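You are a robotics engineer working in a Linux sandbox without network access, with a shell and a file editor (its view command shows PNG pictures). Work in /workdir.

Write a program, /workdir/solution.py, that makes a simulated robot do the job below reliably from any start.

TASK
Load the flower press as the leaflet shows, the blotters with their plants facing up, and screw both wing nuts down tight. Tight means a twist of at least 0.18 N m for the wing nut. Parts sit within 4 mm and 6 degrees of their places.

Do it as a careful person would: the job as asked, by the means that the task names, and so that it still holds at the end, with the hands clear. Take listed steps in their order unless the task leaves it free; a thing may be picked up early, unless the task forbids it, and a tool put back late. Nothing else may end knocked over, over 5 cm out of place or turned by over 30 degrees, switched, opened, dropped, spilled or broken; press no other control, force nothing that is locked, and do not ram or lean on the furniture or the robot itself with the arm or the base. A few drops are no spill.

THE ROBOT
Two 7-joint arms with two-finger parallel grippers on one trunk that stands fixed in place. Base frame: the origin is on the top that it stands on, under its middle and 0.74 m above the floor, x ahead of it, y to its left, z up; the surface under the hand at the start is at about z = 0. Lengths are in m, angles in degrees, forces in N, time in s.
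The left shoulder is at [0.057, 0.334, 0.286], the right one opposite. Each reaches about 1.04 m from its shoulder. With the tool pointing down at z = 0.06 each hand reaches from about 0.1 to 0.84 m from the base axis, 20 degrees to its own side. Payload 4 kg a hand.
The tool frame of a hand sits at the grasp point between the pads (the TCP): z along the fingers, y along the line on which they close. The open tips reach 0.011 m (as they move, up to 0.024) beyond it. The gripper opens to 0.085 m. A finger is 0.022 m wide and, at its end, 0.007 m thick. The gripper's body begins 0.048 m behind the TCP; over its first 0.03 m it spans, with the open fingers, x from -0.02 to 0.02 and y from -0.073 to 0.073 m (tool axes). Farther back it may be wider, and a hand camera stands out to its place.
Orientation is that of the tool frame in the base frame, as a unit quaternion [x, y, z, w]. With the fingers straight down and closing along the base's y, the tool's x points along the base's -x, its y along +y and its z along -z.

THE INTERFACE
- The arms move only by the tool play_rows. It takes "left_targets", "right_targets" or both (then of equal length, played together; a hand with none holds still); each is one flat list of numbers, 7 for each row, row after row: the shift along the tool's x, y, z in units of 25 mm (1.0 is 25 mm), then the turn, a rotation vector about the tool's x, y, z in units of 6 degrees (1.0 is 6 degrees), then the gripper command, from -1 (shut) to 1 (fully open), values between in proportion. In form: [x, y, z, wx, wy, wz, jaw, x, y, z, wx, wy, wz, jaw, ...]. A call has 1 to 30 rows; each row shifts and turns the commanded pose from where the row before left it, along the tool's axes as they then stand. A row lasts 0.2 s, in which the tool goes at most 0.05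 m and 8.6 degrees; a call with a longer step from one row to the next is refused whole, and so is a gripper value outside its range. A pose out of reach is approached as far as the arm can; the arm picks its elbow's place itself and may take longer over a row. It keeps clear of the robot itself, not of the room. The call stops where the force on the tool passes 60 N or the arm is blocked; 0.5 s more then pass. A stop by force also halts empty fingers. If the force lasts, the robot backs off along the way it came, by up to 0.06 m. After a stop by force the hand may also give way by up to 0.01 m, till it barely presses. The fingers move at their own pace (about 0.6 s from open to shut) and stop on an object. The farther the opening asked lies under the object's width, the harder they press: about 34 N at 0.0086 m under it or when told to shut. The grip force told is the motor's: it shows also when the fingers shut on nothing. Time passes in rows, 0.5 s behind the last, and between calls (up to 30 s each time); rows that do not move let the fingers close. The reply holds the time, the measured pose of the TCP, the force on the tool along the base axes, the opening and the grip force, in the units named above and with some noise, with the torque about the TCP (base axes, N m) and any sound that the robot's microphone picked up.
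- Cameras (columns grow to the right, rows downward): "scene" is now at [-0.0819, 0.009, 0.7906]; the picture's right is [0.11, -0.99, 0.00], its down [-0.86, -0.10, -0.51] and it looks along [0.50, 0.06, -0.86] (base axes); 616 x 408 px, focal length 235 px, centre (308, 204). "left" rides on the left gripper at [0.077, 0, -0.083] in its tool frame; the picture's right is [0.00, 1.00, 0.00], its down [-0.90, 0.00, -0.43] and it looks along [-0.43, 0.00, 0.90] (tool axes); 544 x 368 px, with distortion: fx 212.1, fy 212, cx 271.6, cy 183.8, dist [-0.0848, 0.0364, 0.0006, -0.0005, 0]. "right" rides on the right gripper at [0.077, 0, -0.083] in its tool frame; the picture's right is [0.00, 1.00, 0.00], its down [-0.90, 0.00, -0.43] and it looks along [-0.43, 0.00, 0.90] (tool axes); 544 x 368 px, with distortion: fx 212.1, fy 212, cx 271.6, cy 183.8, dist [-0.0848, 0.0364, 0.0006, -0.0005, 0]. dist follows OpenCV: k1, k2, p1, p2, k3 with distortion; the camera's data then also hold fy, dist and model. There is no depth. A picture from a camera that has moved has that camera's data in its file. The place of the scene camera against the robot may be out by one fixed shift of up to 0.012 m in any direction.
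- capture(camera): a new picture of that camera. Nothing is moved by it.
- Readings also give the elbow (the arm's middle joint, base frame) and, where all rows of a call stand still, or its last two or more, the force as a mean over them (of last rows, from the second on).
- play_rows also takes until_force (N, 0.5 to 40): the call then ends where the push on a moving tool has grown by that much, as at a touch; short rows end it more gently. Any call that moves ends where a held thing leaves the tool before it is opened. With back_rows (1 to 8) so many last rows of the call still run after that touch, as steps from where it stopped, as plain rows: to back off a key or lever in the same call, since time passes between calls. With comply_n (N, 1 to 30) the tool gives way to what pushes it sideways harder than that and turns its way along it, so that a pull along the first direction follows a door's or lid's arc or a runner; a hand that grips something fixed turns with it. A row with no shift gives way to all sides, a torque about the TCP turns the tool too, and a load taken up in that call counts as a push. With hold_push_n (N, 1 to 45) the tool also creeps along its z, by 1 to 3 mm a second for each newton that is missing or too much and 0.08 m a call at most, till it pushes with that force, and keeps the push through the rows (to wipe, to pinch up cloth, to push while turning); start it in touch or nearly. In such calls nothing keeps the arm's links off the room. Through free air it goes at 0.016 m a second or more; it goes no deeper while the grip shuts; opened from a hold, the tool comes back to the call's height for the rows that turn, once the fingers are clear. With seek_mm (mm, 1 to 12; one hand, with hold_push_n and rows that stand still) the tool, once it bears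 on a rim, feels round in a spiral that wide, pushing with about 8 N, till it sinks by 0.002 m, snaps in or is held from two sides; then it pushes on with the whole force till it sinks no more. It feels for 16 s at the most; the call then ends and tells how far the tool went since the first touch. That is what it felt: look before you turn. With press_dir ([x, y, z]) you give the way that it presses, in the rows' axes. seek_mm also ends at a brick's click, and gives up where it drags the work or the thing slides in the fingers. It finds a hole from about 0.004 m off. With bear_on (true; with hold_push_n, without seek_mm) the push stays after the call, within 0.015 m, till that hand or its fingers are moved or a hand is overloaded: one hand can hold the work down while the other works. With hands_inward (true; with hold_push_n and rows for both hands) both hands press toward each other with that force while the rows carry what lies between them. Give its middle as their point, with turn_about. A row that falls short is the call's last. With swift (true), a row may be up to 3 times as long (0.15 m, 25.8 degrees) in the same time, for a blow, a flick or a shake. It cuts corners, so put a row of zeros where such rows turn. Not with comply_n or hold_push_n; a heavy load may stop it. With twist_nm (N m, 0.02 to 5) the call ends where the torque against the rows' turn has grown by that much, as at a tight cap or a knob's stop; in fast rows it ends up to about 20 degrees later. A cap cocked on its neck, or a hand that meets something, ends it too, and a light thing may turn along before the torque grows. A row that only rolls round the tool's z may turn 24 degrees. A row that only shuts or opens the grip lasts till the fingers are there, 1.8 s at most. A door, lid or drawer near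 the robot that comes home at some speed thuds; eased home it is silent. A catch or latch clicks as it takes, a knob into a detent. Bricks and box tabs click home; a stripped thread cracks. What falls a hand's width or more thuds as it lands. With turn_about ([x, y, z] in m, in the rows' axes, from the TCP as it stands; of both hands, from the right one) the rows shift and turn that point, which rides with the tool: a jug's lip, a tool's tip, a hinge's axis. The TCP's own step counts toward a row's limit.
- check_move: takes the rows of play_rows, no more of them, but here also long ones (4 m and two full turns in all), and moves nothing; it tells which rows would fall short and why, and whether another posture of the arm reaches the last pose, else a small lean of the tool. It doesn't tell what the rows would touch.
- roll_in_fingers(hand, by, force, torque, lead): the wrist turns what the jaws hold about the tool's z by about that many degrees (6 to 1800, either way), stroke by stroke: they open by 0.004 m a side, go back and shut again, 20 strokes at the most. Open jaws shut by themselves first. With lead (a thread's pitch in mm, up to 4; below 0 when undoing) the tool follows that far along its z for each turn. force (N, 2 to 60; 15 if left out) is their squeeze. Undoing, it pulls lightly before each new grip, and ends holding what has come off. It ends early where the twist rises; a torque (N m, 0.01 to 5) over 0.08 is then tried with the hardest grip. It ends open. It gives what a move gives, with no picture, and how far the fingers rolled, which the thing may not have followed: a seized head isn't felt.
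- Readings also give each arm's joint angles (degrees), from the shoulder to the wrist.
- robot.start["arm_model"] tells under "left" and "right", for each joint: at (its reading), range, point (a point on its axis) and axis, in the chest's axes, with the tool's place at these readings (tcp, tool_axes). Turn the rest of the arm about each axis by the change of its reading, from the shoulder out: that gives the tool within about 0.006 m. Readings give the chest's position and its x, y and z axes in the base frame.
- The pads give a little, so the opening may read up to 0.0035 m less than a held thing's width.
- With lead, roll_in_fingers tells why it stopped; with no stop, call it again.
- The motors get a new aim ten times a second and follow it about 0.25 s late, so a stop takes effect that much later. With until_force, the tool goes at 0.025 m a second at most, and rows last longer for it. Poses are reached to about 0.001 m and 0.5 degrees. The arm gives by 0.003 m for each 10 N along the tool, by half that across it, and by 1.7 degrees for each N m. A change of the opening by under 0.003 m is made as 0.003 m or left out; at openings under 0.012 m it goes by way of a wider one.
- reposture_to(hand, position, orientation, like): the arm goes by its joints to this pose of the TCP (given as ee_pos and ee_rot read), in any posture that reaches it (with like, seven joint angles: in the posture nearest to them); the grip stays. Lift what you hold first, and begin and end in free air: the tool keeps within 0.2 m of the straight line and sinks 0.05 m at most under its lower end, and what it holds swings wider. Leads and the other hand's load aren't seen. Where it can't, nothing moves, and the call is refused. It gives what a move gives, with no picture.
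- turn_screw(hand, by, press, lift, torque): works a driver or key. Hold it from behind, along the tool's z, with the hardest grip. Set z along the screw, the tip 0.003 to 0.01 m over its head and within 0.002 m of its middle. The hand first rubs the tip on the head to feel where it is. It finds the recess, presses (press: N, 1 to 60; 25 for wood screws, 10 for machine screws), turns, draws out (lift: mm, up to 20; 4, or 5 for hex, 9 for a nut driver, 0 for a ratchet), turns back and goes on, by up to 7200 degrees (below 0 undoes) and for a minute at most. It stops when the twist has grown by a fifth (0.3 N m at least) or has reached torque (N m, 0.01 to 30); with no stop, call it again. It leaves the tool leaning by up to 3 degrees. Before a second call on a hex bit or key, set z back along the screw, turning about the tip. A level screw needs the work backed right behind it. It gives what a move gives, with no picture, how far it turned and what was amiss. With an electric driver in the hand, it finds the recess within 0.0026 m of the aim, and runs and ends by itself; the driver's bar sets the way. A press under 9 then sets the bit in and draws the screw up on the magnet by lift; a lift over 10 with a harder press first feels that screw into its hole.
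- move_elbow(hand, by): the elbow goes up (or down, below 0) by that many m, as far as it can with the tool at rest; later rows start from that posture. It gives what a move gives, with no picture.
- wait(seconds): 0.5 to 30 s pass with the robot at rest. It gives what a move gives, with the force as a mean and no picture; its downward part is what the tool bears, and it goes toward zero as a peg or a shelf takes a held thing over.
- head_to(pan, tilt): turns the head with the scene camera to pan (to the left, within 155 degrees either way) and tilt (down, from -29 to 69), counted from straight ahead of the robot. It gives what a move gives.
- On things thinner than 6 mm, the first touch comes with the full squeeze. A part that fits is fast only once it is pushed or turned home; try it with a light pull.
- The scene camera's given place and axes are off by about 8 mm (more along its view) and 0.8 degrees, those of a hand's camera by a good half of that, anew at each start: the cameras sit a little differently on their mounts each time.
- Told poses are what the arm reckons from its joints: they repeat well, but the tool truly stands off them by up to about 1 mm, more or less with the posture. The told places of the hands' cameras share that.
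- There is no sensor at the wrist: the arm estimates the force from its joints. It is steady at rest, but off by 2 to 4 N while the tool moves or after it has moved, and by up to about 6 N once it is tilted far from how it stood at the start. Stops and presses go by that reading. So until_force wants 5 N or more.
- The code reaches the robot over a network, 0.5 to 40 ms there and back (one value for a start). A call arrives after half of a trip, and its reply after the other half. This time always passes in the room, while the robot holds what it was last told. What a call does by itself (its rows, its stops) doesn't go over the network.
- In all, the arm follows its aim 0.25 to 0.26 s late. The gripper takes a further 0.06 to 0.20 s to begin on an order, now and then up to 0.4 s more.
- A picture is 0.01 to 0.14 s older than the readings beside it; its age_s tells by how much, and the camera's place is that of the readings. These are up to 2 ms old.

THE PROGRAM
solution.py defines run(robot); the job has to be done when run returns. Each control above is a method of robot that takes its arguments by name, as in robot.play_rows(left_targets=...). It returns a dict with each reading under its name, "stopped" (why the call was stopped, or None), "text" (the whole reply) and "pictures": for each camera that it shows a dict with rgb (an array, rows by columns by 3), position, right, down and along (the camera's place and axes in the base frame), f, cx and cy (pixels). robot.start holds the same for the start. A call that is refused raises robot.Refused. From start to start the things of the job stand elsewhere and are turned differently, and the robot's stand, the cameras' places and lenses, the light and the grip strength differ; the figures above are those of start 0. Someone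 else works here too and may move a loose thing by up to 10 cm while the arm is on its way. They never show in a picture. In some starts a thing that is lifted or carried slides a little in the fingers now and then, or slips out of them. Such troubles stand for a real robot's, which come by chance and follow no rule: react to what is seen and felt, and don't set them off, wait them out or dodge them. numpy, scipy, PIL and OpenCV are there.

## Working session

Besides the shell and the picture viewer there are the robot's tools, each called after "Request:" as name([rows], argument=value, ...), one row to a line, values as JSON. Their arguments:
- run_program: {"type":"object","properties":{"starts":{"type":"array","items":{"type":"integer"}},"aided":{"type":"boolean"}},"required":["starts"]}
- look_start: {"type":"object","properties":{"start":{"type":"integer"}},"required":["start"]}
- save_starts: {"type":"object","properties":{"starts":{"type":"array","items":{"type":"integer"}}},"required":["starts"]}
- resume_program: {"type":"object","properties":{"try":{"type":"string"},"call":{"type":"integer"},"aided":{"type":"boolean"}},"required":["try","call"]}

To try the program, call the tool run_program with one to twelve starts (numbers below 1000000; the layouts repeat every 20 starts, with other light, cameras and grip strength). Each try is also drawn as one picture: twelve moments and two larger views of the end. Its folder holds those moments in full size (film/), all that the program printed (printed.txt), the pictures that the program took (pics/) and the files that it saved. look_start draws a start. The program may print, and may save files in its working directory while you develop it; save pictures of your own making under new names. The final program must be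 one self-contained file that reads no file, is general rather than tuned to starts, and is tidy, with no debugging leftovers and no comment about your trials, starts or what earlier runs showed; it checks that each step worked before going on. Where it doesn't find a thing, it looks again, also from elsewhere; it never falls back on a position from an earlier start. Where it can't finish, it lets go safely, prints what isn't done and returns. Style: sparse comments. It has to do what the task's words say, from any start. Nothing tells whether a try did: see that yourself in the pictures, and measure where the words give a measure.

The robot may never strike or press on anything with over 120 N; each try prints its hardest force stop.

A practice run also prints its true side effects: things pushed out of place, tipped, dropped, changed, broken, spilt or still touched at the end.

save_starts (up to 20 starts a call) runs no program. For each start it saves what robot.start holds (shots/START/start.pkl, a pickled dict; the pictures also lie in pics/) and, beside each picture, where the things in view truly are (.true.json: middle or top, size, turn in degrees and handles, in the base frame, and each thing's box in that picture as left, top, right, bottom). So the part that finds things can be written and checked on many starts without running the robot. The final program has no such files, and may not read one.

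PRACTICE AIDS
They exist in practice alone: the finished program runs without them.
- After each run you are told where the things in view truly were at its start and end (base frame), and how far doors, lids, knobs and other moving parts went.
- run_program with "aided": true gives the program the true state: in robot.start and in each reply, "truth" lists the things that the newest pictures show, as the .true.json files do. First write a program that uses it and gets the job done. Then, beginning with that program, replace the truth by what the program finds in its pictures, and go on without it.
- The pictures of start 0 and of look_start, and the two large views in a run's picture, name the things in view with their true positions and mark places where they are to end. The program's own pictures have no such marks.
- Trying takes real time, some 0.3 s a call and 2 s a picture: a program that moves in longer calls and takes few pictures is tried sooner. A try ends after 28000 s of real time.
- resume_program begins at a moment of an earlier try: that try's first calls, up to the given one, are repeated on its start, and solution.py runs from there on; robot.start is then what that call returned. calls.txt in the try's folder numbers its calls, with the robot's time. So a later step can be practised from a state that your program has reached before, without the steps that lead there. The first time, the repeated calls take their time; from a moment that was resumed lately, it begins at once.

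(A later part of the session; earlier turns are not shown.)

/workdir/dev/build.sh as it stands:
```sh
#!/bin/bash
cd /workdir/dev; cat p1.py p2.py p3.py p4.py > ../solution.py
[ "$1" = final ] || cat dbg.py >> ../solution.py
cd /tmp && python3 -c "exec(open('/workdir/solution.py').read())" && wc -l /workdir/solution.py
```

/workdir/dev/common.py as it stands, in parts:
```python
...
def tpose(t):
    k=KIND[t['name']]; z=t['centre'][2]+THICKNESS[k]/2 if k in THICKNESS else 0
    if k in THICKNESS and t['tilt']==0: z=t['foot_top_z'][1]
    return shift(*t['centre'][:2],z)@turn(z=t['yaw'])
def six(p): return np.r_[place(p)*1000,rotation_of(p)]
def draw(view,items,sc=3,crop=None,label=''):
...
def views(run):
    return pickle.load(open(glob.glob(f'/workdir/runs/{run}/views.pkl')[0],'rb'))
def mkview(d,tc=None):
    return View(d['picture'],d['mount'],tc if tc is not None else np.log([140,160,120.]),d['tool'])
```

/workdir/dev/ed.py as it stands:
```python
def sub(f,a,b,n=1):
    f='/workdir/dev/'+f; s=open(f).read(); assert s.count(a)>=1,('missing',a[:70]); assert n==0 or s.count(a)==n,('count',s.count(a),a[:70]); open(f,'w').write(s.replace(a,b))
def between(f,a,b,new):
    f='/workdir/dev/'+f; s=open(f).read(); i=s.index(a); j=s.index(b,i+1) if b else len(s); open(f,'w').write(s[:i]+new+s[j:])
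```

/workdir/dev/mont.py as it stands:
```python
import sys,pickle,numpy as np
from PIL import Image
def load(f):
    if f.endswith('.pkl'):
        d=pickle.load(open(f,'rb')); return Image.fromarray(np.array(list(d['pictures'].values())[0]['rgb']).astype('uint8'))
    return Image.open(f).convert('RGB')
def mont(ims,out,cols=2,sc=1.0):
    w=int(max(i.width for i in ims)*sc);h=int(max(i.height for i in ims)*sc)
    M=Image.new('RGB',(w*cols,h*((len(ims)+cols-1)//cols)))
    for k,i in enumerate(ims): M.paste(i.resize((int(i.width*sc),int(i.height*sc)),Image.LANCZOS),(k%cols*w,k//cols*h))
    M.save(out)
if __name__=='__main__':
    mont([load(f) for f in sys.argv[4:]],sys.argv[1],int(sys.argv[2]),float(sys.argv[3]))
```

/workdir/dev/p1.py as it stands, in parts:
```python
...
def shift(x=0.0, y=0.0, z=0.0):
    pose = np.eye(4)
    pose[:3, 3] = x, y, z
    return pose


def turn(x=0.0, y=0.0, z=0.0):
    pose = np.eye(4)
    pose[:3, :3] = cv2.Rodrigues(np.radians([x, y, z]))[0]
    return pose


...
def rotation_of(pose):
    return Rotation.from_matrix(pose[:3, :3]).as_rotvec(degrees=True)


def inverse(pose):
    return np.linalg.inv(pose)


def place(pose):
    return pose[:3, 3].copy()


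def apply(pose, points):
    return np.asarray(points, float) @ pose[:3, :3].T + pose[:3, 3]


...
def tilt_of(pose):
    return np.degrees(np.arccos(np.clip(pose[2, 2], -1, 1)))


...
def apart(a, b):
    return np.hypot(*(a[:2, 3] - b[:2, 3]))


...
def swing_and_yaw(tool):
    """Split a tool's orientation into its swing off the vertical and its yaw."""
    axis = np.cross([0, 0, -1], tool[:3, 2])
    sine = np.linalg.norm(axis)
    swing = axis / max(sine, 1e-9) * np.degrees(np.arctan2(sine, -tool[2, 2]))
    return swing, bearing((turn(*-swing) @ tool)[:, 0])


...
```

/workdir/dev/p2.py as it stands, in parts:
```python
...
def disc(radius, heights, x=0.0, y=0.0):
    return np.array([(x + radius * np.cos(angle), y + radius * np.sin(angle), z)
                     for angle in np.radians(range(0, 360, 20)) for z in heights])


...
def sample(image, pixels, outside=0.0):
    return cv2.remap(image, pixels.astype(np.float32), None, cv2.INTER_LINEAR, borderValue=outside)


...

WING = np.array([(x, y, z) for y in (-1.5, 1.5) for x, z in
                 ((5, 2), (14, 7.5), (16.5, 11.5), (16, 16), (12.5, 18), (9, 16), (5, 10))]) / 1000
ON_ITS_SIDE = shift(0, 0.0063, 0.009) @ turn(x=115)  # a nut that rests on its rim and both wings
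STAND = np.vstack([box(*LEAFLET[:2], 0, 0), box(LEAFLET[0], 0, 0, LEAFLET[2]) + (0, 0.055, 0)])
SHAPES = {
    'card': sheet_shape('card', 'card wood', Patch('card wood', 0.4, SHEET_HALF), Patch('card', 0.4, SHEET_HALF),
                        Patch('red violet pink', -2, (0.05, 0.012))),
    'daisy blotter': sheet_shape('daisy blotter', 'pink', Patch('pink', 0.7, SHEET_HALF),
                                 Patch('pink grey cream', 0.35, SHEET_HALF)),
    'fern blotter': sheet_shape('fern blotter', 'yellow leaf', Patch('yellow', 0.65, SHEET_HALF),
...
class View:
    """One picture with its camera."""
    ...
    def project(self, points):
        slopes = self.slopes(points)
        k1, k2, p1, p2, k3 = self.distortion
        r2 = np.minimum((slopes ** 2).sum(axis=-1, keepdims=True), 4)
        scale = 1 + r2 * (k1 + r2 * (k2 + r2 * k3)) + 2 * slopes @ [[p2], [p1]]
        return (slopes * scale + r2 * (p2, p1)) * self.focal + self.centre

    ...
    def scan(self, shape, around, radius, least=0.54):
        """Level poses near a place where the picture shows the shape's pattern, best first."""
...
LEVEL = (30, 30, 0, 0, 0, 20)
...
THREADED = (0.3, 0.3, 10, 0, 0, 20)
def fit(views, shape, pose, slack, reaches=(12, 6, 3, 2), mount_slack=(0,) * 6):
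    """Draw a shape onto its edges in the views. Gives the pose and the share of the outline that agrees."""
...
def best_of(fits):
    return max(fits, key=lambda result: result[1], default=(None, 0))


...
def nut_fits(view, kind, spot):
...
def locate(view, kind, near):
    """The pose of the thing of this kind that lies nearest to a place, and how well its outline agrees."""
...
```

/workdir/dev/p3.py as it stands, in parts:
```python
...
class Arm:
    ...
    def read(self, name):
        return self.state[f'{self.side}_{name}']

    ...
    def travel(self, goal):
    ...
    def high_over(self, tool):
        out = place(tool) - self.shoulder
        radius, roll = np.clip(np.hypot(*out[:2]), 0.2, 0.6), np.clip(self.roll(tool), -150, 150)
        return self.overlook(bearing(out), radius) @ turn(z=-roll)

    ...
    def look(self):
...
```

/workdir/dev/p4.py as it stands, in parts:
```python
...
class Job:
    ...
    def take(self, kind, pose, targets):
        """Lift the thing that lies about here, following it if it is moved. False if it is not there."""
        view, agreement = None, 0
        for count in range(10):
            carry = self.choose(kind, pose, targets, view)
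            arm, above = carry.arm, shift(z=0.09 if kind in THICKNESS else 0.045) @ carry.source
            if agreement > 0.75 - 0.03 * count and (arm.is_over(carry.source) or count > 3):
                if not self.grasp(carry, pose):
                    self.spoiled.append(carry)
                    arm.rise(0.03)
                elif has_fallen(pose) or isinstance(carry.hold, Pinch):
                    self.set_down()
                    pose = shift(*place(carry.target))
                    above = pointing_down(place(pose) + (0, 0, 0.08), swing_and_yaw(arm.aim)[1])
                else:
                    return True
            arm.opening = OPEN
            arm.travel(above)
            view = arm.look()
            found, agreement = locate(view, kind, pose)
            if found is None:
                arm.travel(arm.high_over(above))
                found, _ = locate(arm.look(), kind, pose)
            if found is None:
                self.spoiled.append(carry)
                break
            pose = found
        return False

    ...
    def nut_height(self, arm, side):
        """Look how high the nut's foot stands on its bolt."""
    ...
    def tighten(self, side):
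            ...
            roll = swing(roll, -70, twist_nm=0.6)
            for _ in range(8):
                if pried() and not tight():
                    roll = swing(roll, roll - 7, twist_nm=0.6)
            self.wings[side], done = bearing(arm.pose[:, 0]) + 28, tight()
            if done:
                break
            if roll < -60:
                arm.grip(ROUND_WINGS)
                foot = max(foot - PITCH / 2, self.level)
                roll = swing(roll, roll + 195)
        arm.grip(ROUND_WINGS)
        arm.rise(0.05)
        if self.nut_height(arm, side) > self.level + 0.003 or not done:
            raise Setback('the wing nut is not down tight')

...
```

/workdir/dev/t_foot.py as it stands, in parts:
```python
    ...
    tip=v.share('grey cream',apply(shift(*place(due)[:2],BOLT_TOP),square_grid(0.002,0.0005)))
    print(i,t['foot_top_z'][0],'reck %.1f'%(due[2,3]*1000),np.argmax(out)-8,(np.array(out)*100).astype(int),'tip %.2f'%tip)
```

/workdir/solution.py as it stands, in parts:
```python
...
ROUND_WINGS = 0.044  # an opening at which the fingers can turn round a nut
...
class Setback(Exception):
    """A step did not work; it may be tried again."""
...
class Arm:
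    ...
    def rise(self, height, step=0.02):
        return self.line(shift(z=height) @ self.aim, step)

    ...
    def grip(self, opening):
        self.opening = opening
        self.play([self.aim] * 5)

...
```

```bash
cd /workdir/runs && ls 052_start2013/pics | grep png | tail -4; ls 052_start2013/film | tail -3; for r in 052_start2011 052_start2018; do ls $r/pics | grep -c png; done; cd ../dev; cat > strip.py <<'E'
import sys,glob
from PIL import Image, ImageDraw
from mont import mont
F=sorted(glob.glob(f'/workdir/runs/{sys.argv[1]}/pics/*.png')); F=eval('F[%s]'%sys.argv[2]); ims=[]
for f in F:
    im=Image.open(f).convert('RGB').resize((int(544*float(sys.argv[4])),int(368*float(sys.argv[4]))),Image.LANCZOS); ImageDraw.Draw(im).text((2,2),f.split('/')[-1][:-4],fill=(255,0,0)); ims.append(im)
mont(ims,sys.argv[5],int(sys.argv[3]),1)
E
python3 strip.py 052_start2013 -2: 2 1.2 /tmp/a.png; python3 strip.py 052_start2018 11: 10 0.35 /tmp/b.png;  python3 strip.py 052_start2011 11: 10 0.35 /tmp/c.png
```

```text
556_right.png
569_right.png
589_right.png
688_right.png
09_743s.png
10_869s.png
11_1001s.png
63
115
```

View /tmp/a.png

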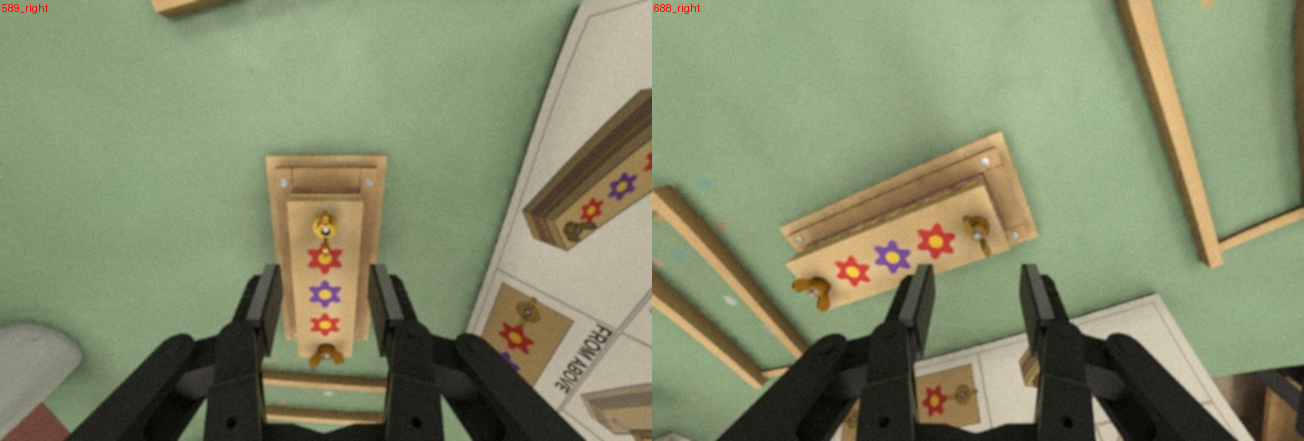

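View /tmp/b.png

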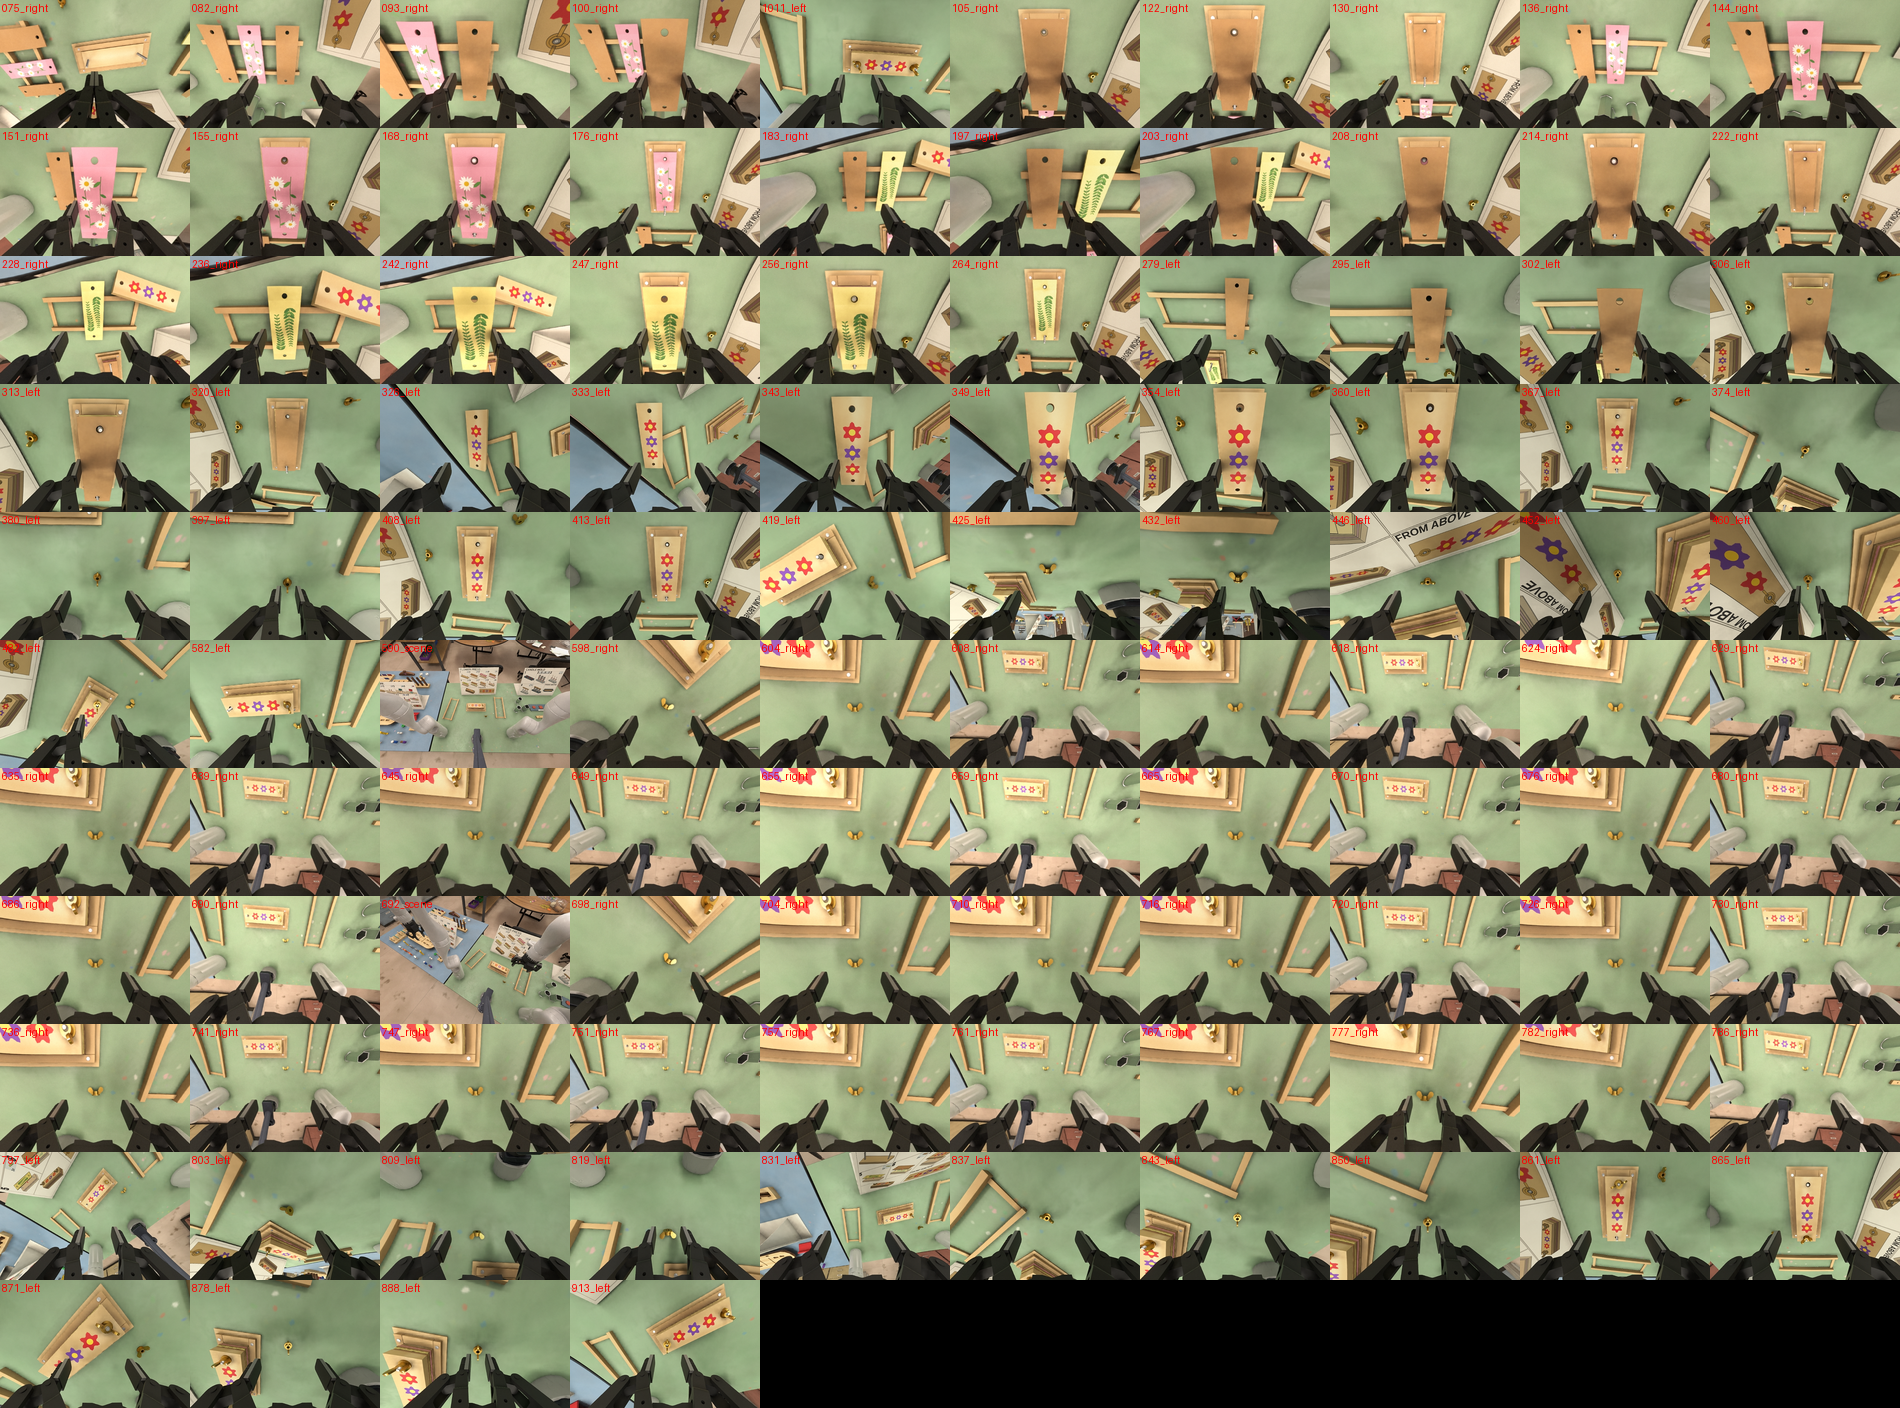

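View /tmp/c.png

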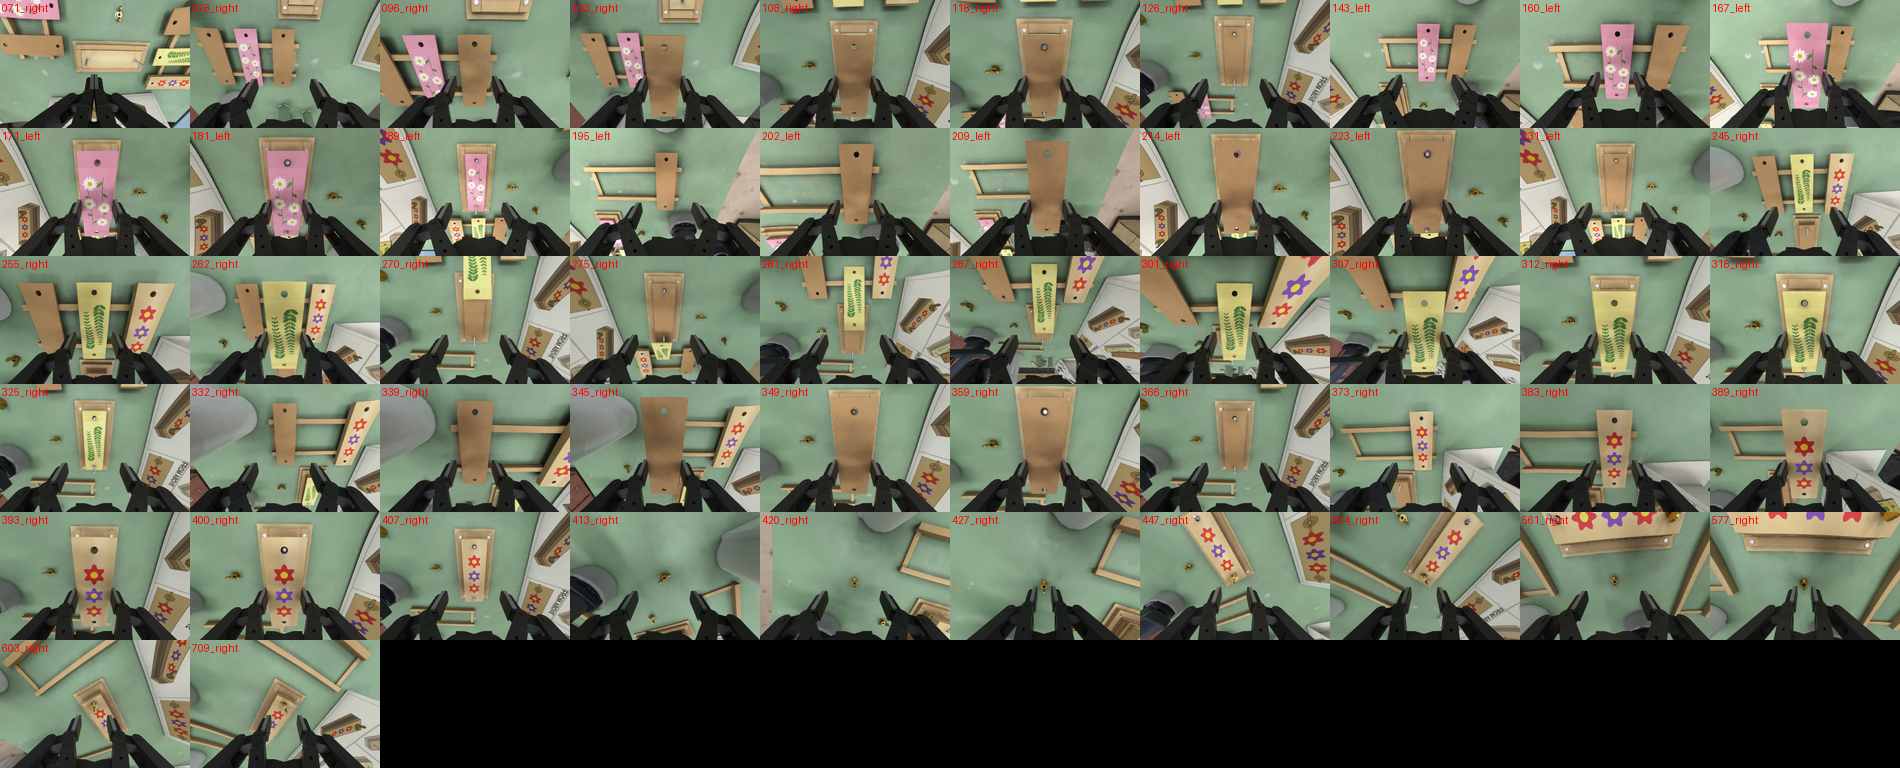

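```bash
cd /workdir/dev && cat > t_2018.py <<'E'
from common import *
def pic(run,n):
    f=glob.glob(f'/workdir/runs/{run}/pics/{n}_*.png')[0]; p=json.load(open(f[:-4]+'.json')); p['rgb']=np.array(Image.open(f).convert('RGB')); return p
if __name__=='__main__':
  print(list(pic('052_start2018',604)))
  ims=[]
  for n in (419,425,432,598,604,608,614,777,803,809,819):
    p=pic('052_start2018',n); v=View(p,tool=np.eye(4))
    near=shift(0.23,-0.08)
    spots=v.scan(SHAPES['wing nut'],near,0.06,0.3)
    th=max([t for t in np.arange(0.3,1.2,0.03) if v.scan(SHAPES['wing nut'],near,0.06,t)]+[0])
    F=nut_fits(v,'wing nut',spots[0]) if spots else []
    b=best_of(F)
    print(n,'scan %.2f'%th,None if b[0] is None else (six(b[0]),round(b[1],2),tilt_of(b[0])))
    if b[0] is not None: ims.append(draw(v,[(b[0],SHAPES['wing nut'].parts)],5,(380,300),str(n)))
  mont(ims,'/tmp/m.png',4,1)
E
python3 t_2018.py
```

```text
['position', 'right', 'down', 'along', 'f', 'cx', 'cy', 'fy', 'dist', 'model', 'age_s', 'rgb']
419 scan 0.84 (array([ 229.48, -112.66,    9.  ,  114.96,   -3.51,   -2.24]), np.float64(0.8), np.float64(115.0))
425 scan 0.84 (array([ 227.24, -107.65,    9.  ,  114.99,    1.33,    0.85]), np.float64(0.77), np.float64(115.0))
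432 scan 0.75 (array([ 227.74, -107.49,    9.  ,  115.  ,   -0.96,   -0.61]), np.float64(0.74), np.float64(115.0))
598 scan 0.75 (array([220.8 , -93.16,   9.  ,  83.62,  92.27,  58.78]), np.float64(0.69), np.float64(115.0))
604 scan 0.78 (array([221.59, -94.59,   9.  ,  86.63,  88.15,  56.16]), np.float64(0.6), np.float64(115.0))
608 scan 0.72 (array([224.17, -97.16,   9.  ,  84.94,  90.5 ,  57.65]), np.float64(0.97), np.float64(115.0))
614 scan 0.81 (array([221.84, -94.92,   9.  ,  85.94,  89.11,  56.77]), np.float64(0.6), np.float64(115.0))
777 scan 0.84 (array([221.09, -94.17,   9.  ,  86.74,  87.99,  56.06]), np.float64(0.56), np.float64(115.0))
803 scan 0.99 (array([214.67, -90.16,   9.  ,  84.61,  90.94,  57.93]), np.float64(0.89), np.float64(115.0))
809 scan 0.84 (array([220.76, -89.25,   9.  ,  83.42,  92.53,  58.95]), np.float64(0.73), np.float64(115.0))
819 scan 0.84 (array([220.64, -89.05,   9.  ,  85.22,  90.12,  57.41]), np.float64(0.65), np.float64(115.0))
```

View /tmp/m.png

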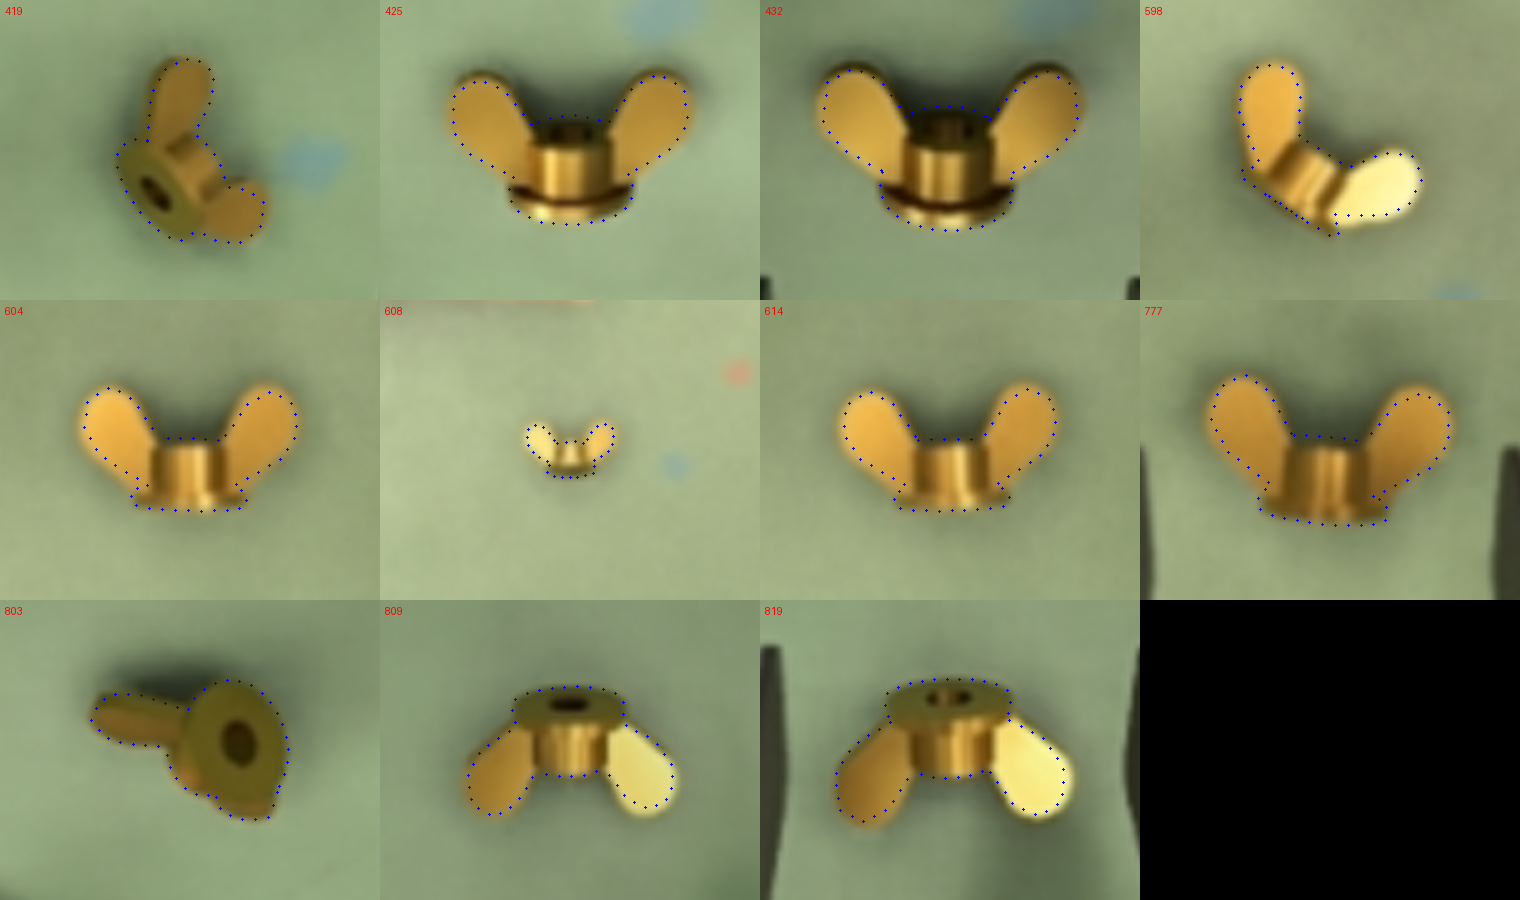

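```bash
cd /workdir/dev && cat > t_wing.py <<'E'
from t_2018 import *
ims=[]
for n in (425,432,598,604,777,809):
    v=View(pic('052_start2018',n),tool=np.eye(4))
    p,q=best_of(nut_fits(v,'wing nut',v.scan(SHAPES['wing nut'],shift(0.23,-0.08),0.06,0.3)[0]))
    k=15; X,Z=np.meshgrid(np.arange(-20*k,20*k)/k,np.arange(22*k,-4*k,-1)/k)
    im=sample(v.rgb,v.project(apply(p,np.dstack([X,X*0+1.5,Z])/1000))).clip(0,255).astype('uint8').copy()
    for s in (-1,1):
        cv2.polylines(im,[np.array([((s*x*1000+20)*k,(22-z*1000)*k) for x,y,z in WING[:len(WING)//2]]).astype(np.int32)],True,(0,0,255),1)
    for x in range(0,40,5):
        for z in range(2,26,5): cv2.circle(im,(x*k,z*k),2,(255,0,0),-1)
    ims.append(Image.fromarray(im)); print(n,round(q,2))
mont(ims,'/tmp/m.png',3,1)
E
python3 t_wing.py
```

```text
425 0.77
432 0.74
598 0.69
604 0.6
777 0.56
809 0.73
```

View /tmp/m.png

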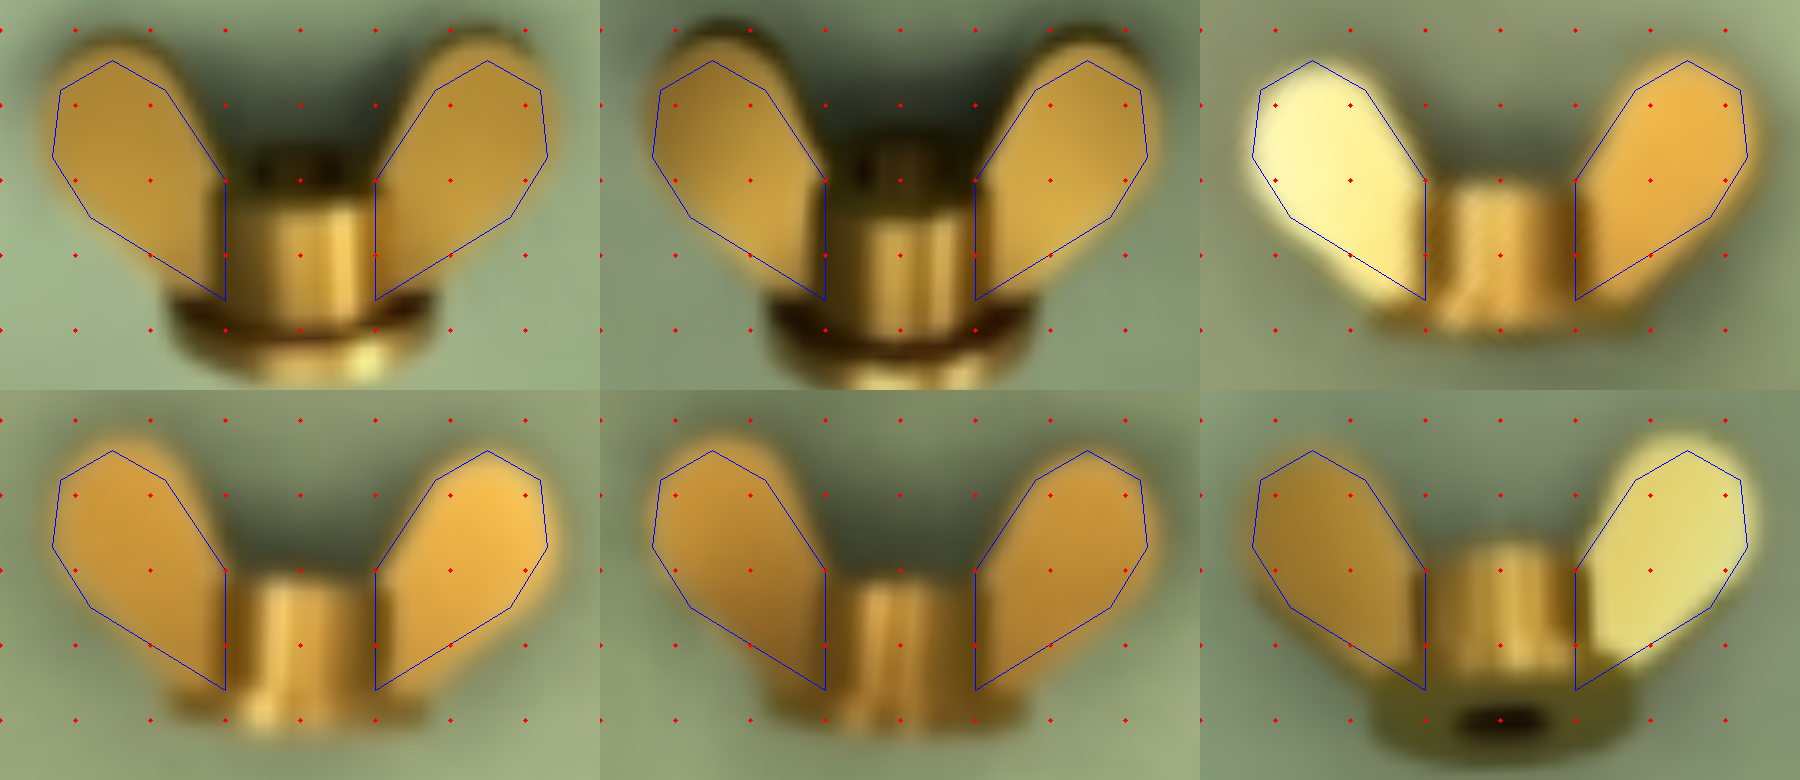

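```bash
cd /workdir/dev && cat > t_wing2.py <<'E'
from t_2018 import *
def shape(cx,cz,r,bx,ty=1.5):
    lobe=[(cx+r*np.cos(a),cz+r*np.sin(a)) for a in np.radians(range(-45,151,30))]
    W=np.array([(x,y,z) for y in(-ty,ty) for x,z in [(5,2),(bx,2),*lobe,(5,10)]])/1000
    return replace(SHAPES['wing nut'],parts=SHAPES['wing nut'].parts[:2]+[W,W*(-1,1,1)])
F=[];U=[];B=[]
for n in (419,425,432,598,604,777,803,809,819):
    v=View(pic('052_start2018',n),tool=np.eye(4))
    F.append((v,best_of(nut_fits(v,'wing nut',v.scan(SHAPES['wing nut'],shift(0.23,-0.08),0.06,0.3)[0]))[0]@inverse(ON_ITS_SIDE)))
for f in sorted(glob.glob('/workdir/runs/043*/views.pkl')):
    for d in pickle.load(open(f,'rb'))[40:]:
        if d['tool'] is None: continue
        for t in d['truth']:
            if t['name']=='wing nut' and t['tilt']==0 and apart(tpose(t),d['tool'])<0.02:
                if t['foot_top_z'][0]<0.001 and d['tool'][2,3]<0.08: U.append((mkview(d),tpose(t)))
                elif t['foot_top_z'][0]>0.04: B.append((mkview(d),shift(z=t['foot_top_z'][0])@tpose(t)))
print(len(F),len(U),len(B))
for name,s in [('old',SHAPES['wing nut'])]+[(a,shape(*a)) for a in ((12,13.5,4.5,8),(12.2,13.5,4.8,8),(12.5,13.5,4.5,7.5),(12,13.2,5,7.5),(12.3,13.7,5,8),(12.2,13.5,4.8,8,1.8))]:
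    fs=replace(s,parts=[apply(ON_ITS_SIDE,p) for p in s.parts])
    qf=[fit([v],fs,p,LEVEL,(6,4,2))[1] for v,p in F]
    R=[]
    for v,p in U:
        g,q=best_of(fit([v],x,p@shift(0.001,0.001),LEVEL,(6,4,2)) for x in (s,replace(s,colours=None)))
        e=apply(turn(z=-swing_and_yaw(v.tool)[1]),place(g)-place(p))*1000; R.append((q,e[0],e[1],rotation_of(inverse(p)@g)[2]))
    H=[]
    for v,p in B:
        g,q=fit([v],s,shift(z=0.05-p[2,3])@p,THREADED,(3,3,2)); H.append((q,(g[2,3]-p[2,3])*1000))
    R=np.array(R);H=np.array(H)
    print(name,'fallen %.2f min %.2f'%(np.mean(qf),min(qf)),'| up',R.mean(0),R.std(0),'qmin %.2f max %.1f'%(R[:,0].min(),np.abs(R[:,1:3]).max()),'| bolt',H.mean(0),H.min(0),H.max(0))
E
python3 t_wing2.py
```

```text
9 68 74
old fallen 0.69 min 0.49 | up [ 0.9   0.36 -0.1  -0.06] [0.06 0.61 0.56 0.66] qmin 0.70 max 1.8 | bolt [ 0.74 -3.63] [  0.22 -15.41] [0.98 5.27]
(12, 13.5, 4.5, 8) fallen 0.70 min 0.62 | up [ 0.87  0.32 -0.1  -0.03] [0.06 0.63 0.57 0.77] qmin 0.72 max 1.7 | bolt [ 0.72 -3.58] [  0.24 -15.63] [0.98 2.24]
(12.2, 13.5, 4.8, 8) fallen 0.85 min 0.72 | up [ 0.92  0.4  -0.09  0.01] [0.05 0.57 0.56 0.55] qmin 0.82 max 1.9 | bolt [ 0.74 -3.69] [  0.19 -15.49] [1.   5.36]
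(12.5, 13.5, 4.5, 7.5) fallen 0.74 min 0.56 | up [ 0.91  0.38 -0.09 -0.02] [0.05 0.57 0.56 0.6 ] qmin 0.78 max 1.8 | bolt [ 0.73 -3.75] [  0.24 -15.68] [0.98 5.44]
(12, 13.2, 5, 7.5) fallen 0.83 min 0.71 | up [ 0.93  0.35 -0.08  0.03] [0.05 0.58 0.55 0.59] qmin 0.77 max 1.7 | bolt [ 0.76 -3.67] [  0.19 -15.72] [0.98 2.28]
(12.3, 13.7, 5, 8) fallen 0.88 min 0.76 | up [ 0.92  0.42 -0.08  0.07] [0.05 0.57 0.55 0.65] qmin 0.78 max 1.8 | bolt [ 0.76 -3.77] [  0.22 -15.71] [1.   1.91]
(12.2, 13.5, 4.8, 8, 1.8) fallen 0.87 min 0.72 | up [ 0.93  0.38 -0.09  0.05] [0.05 0.57 0.54 0.56] qmin 0.81 max 1.7 | bolt [ 0.77 -3.45] [  0.27 -15.81] [1.   3.88]
```

```bash
cd /workdir/dev && python3 - <<'E'
from ed import *
between('p2.py','WING = np.array(','ON_ITS_SIDE = ','''WING = np.array([(x, y, z) for y in (-1.6, 1.6)
                 for x, z in ((5, 2), (8, 2), (5, 10), *disc(4.9, [0], 12.2, 13.5)[:, :2])]) / 1000
''')
sub('p4.py','''            if found is None:
                arm.travel(arm.high_over(above))
                found, _ = locate(arm.look(), kind, pose)
            if found is None:
                self.spoiled.append(carry)
                break
''','''            if found is None:
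                self.spoiled.append(carry)
                arm.travel(arm.high_over(above))
                found, _ = locate(arm.look(), kind, pose)
            if found is None:
                break
''')
E
cat > t_wing3.py <<'E'
from t_2018 import *
import re,time
W=np.array([(x, y, z) for y in (-1.5, 1.5) for x, z in ((5, 2), (14, 7.5), (16.5, 11.5), (16, 16), (12.5, 18), (9, 16), (5, 10))]) / 1000
new=SHAPES['wing nut']; old=replace(new,parts=new.parts[:2]+[W,W*(-1,1,1)])
B=[]
for f in sorted(glob.glob('/workdir/runs/043*/views.pkl')+glob.glob('/workdir/runs/031*/views.pkl')):
    V=pickle.load(open(f,'rb')); L=open(f.replace('views.pkl','log.txt')).read()
    for m in re.finditer(r'look (\d+) [^\n]*\n[^\n]*nut_height',L):
        d=V[int(m[1])]
        for t in d['truth']:
            if t['name']=='wing nut' and t['tilt']==0 and apart(tpose(t),d['tool'])<0.02: B.append((mkview(d),shift(*place(d['tool'])[:2]*0.5+0.5*np.array(t['centre'][:2]),t['foot_top_z'][0])@turn(z=t['yaw'])))
for name,s in (('old',old),('new',new)):
    H=np.array([(lambda g,q:(q,(g[2,3]-p[2,3])*1000,p[2,3]*1000))(*fit([v],s,shift(z=0.05-p[2,3])@p@turn(z=4),THREADED,(3,3,2))) for v,p in B])
    for k in (H[H[:,2]<49],H[H[:,2]>49]): print(name,len(k),k.mean(0),k.std(0),k.min(0),k.max(0))
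for n in (419,425,598,604,608,777,803,809):
    v=View(pic('052_start2018',n),tool=np.eye(4)); t=time.time(); p,q=locate(v,'wing nut',shift(0.22,-0.09)); print(n,six(p),round(q,2),round(time.time()-t,1))
E
python3 t_wing3.py
```

```text
old 23 [ 0.88 -0.49 47.  ] [0.08 0.84 0.  ] [ 0.69 -2.19 47.  ] [ 0.98  1.26 47.  ]
old 23 [ 0.86 -0.78 53.  ] [0.08 1.19 0.  ] [ 0.69 -3.92 53.  ] [ 1.    0.68 53.  ]
new 23 [ 0.89 -0.73 47.  ] [0.08 0.88 0.  ] [ 0.73 -2.39 47.  ] [ 1.  1. 47.]
new 23 [ 0.88 -0.78 53.  ] [0.07 0.86 0.  ] [ 0.68 -3.03 53.  ] [ 0.98  0.4  53.  ]
419 [ 229.25 -112.42    9.    115.      0.33    0.21] 0.94 0.3
425 [ 227.35 -107.18    9.    115.      0.02    0.02] 0.98 0.4
598 [220.11 -93.18   9.    84.75  90.75  57.81] 0.88 0.4
604 [221.34 -94.77   9.    84.89  90.57  57.7 ] 0.84 0.3
608 [224.08 -97.07   9.    84.33  91.32  58.18] 1.0 0.2
777 [220.87 -94.52   9.    85.01  90.4   57.59] 0.79 0.4
803 [214.52 -90.35   9.    84.56  91.01  57.98] 0.98 0.2
809 [220.78 -89.04   9.    84.44  91.17  58.08] 0.96 0.2
```

```bash
cd /workdir/dev && python3 - <<'E'
from ed import *
sub('p4.py','''        arm.grip(ROUND_WINGS)
        arm.rise(0.05)
        if self.nut_height(arm, side) > self.level + 0.003 or not done:
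            raise Setback('the wing nut is not down tight')
''','''        twist = abs(arm.read('moment')[2])
        arm.grip(ROUND_WINGS)
        arm.rise(0.05)
        if self.nut_height(arm, side) > self.level + 0.003 or not done:
            raise Setback('the wing nut is not down tight')
        print(f'A wing nut is down, with a twist of about {twist:.2f} N m.')
''')
E
./build.sh final && cp ../solution.py final_v3.py; awk 'length>120' ../solution.py | wc -l
```

```text
1366 /workdir/solution.py
0
```

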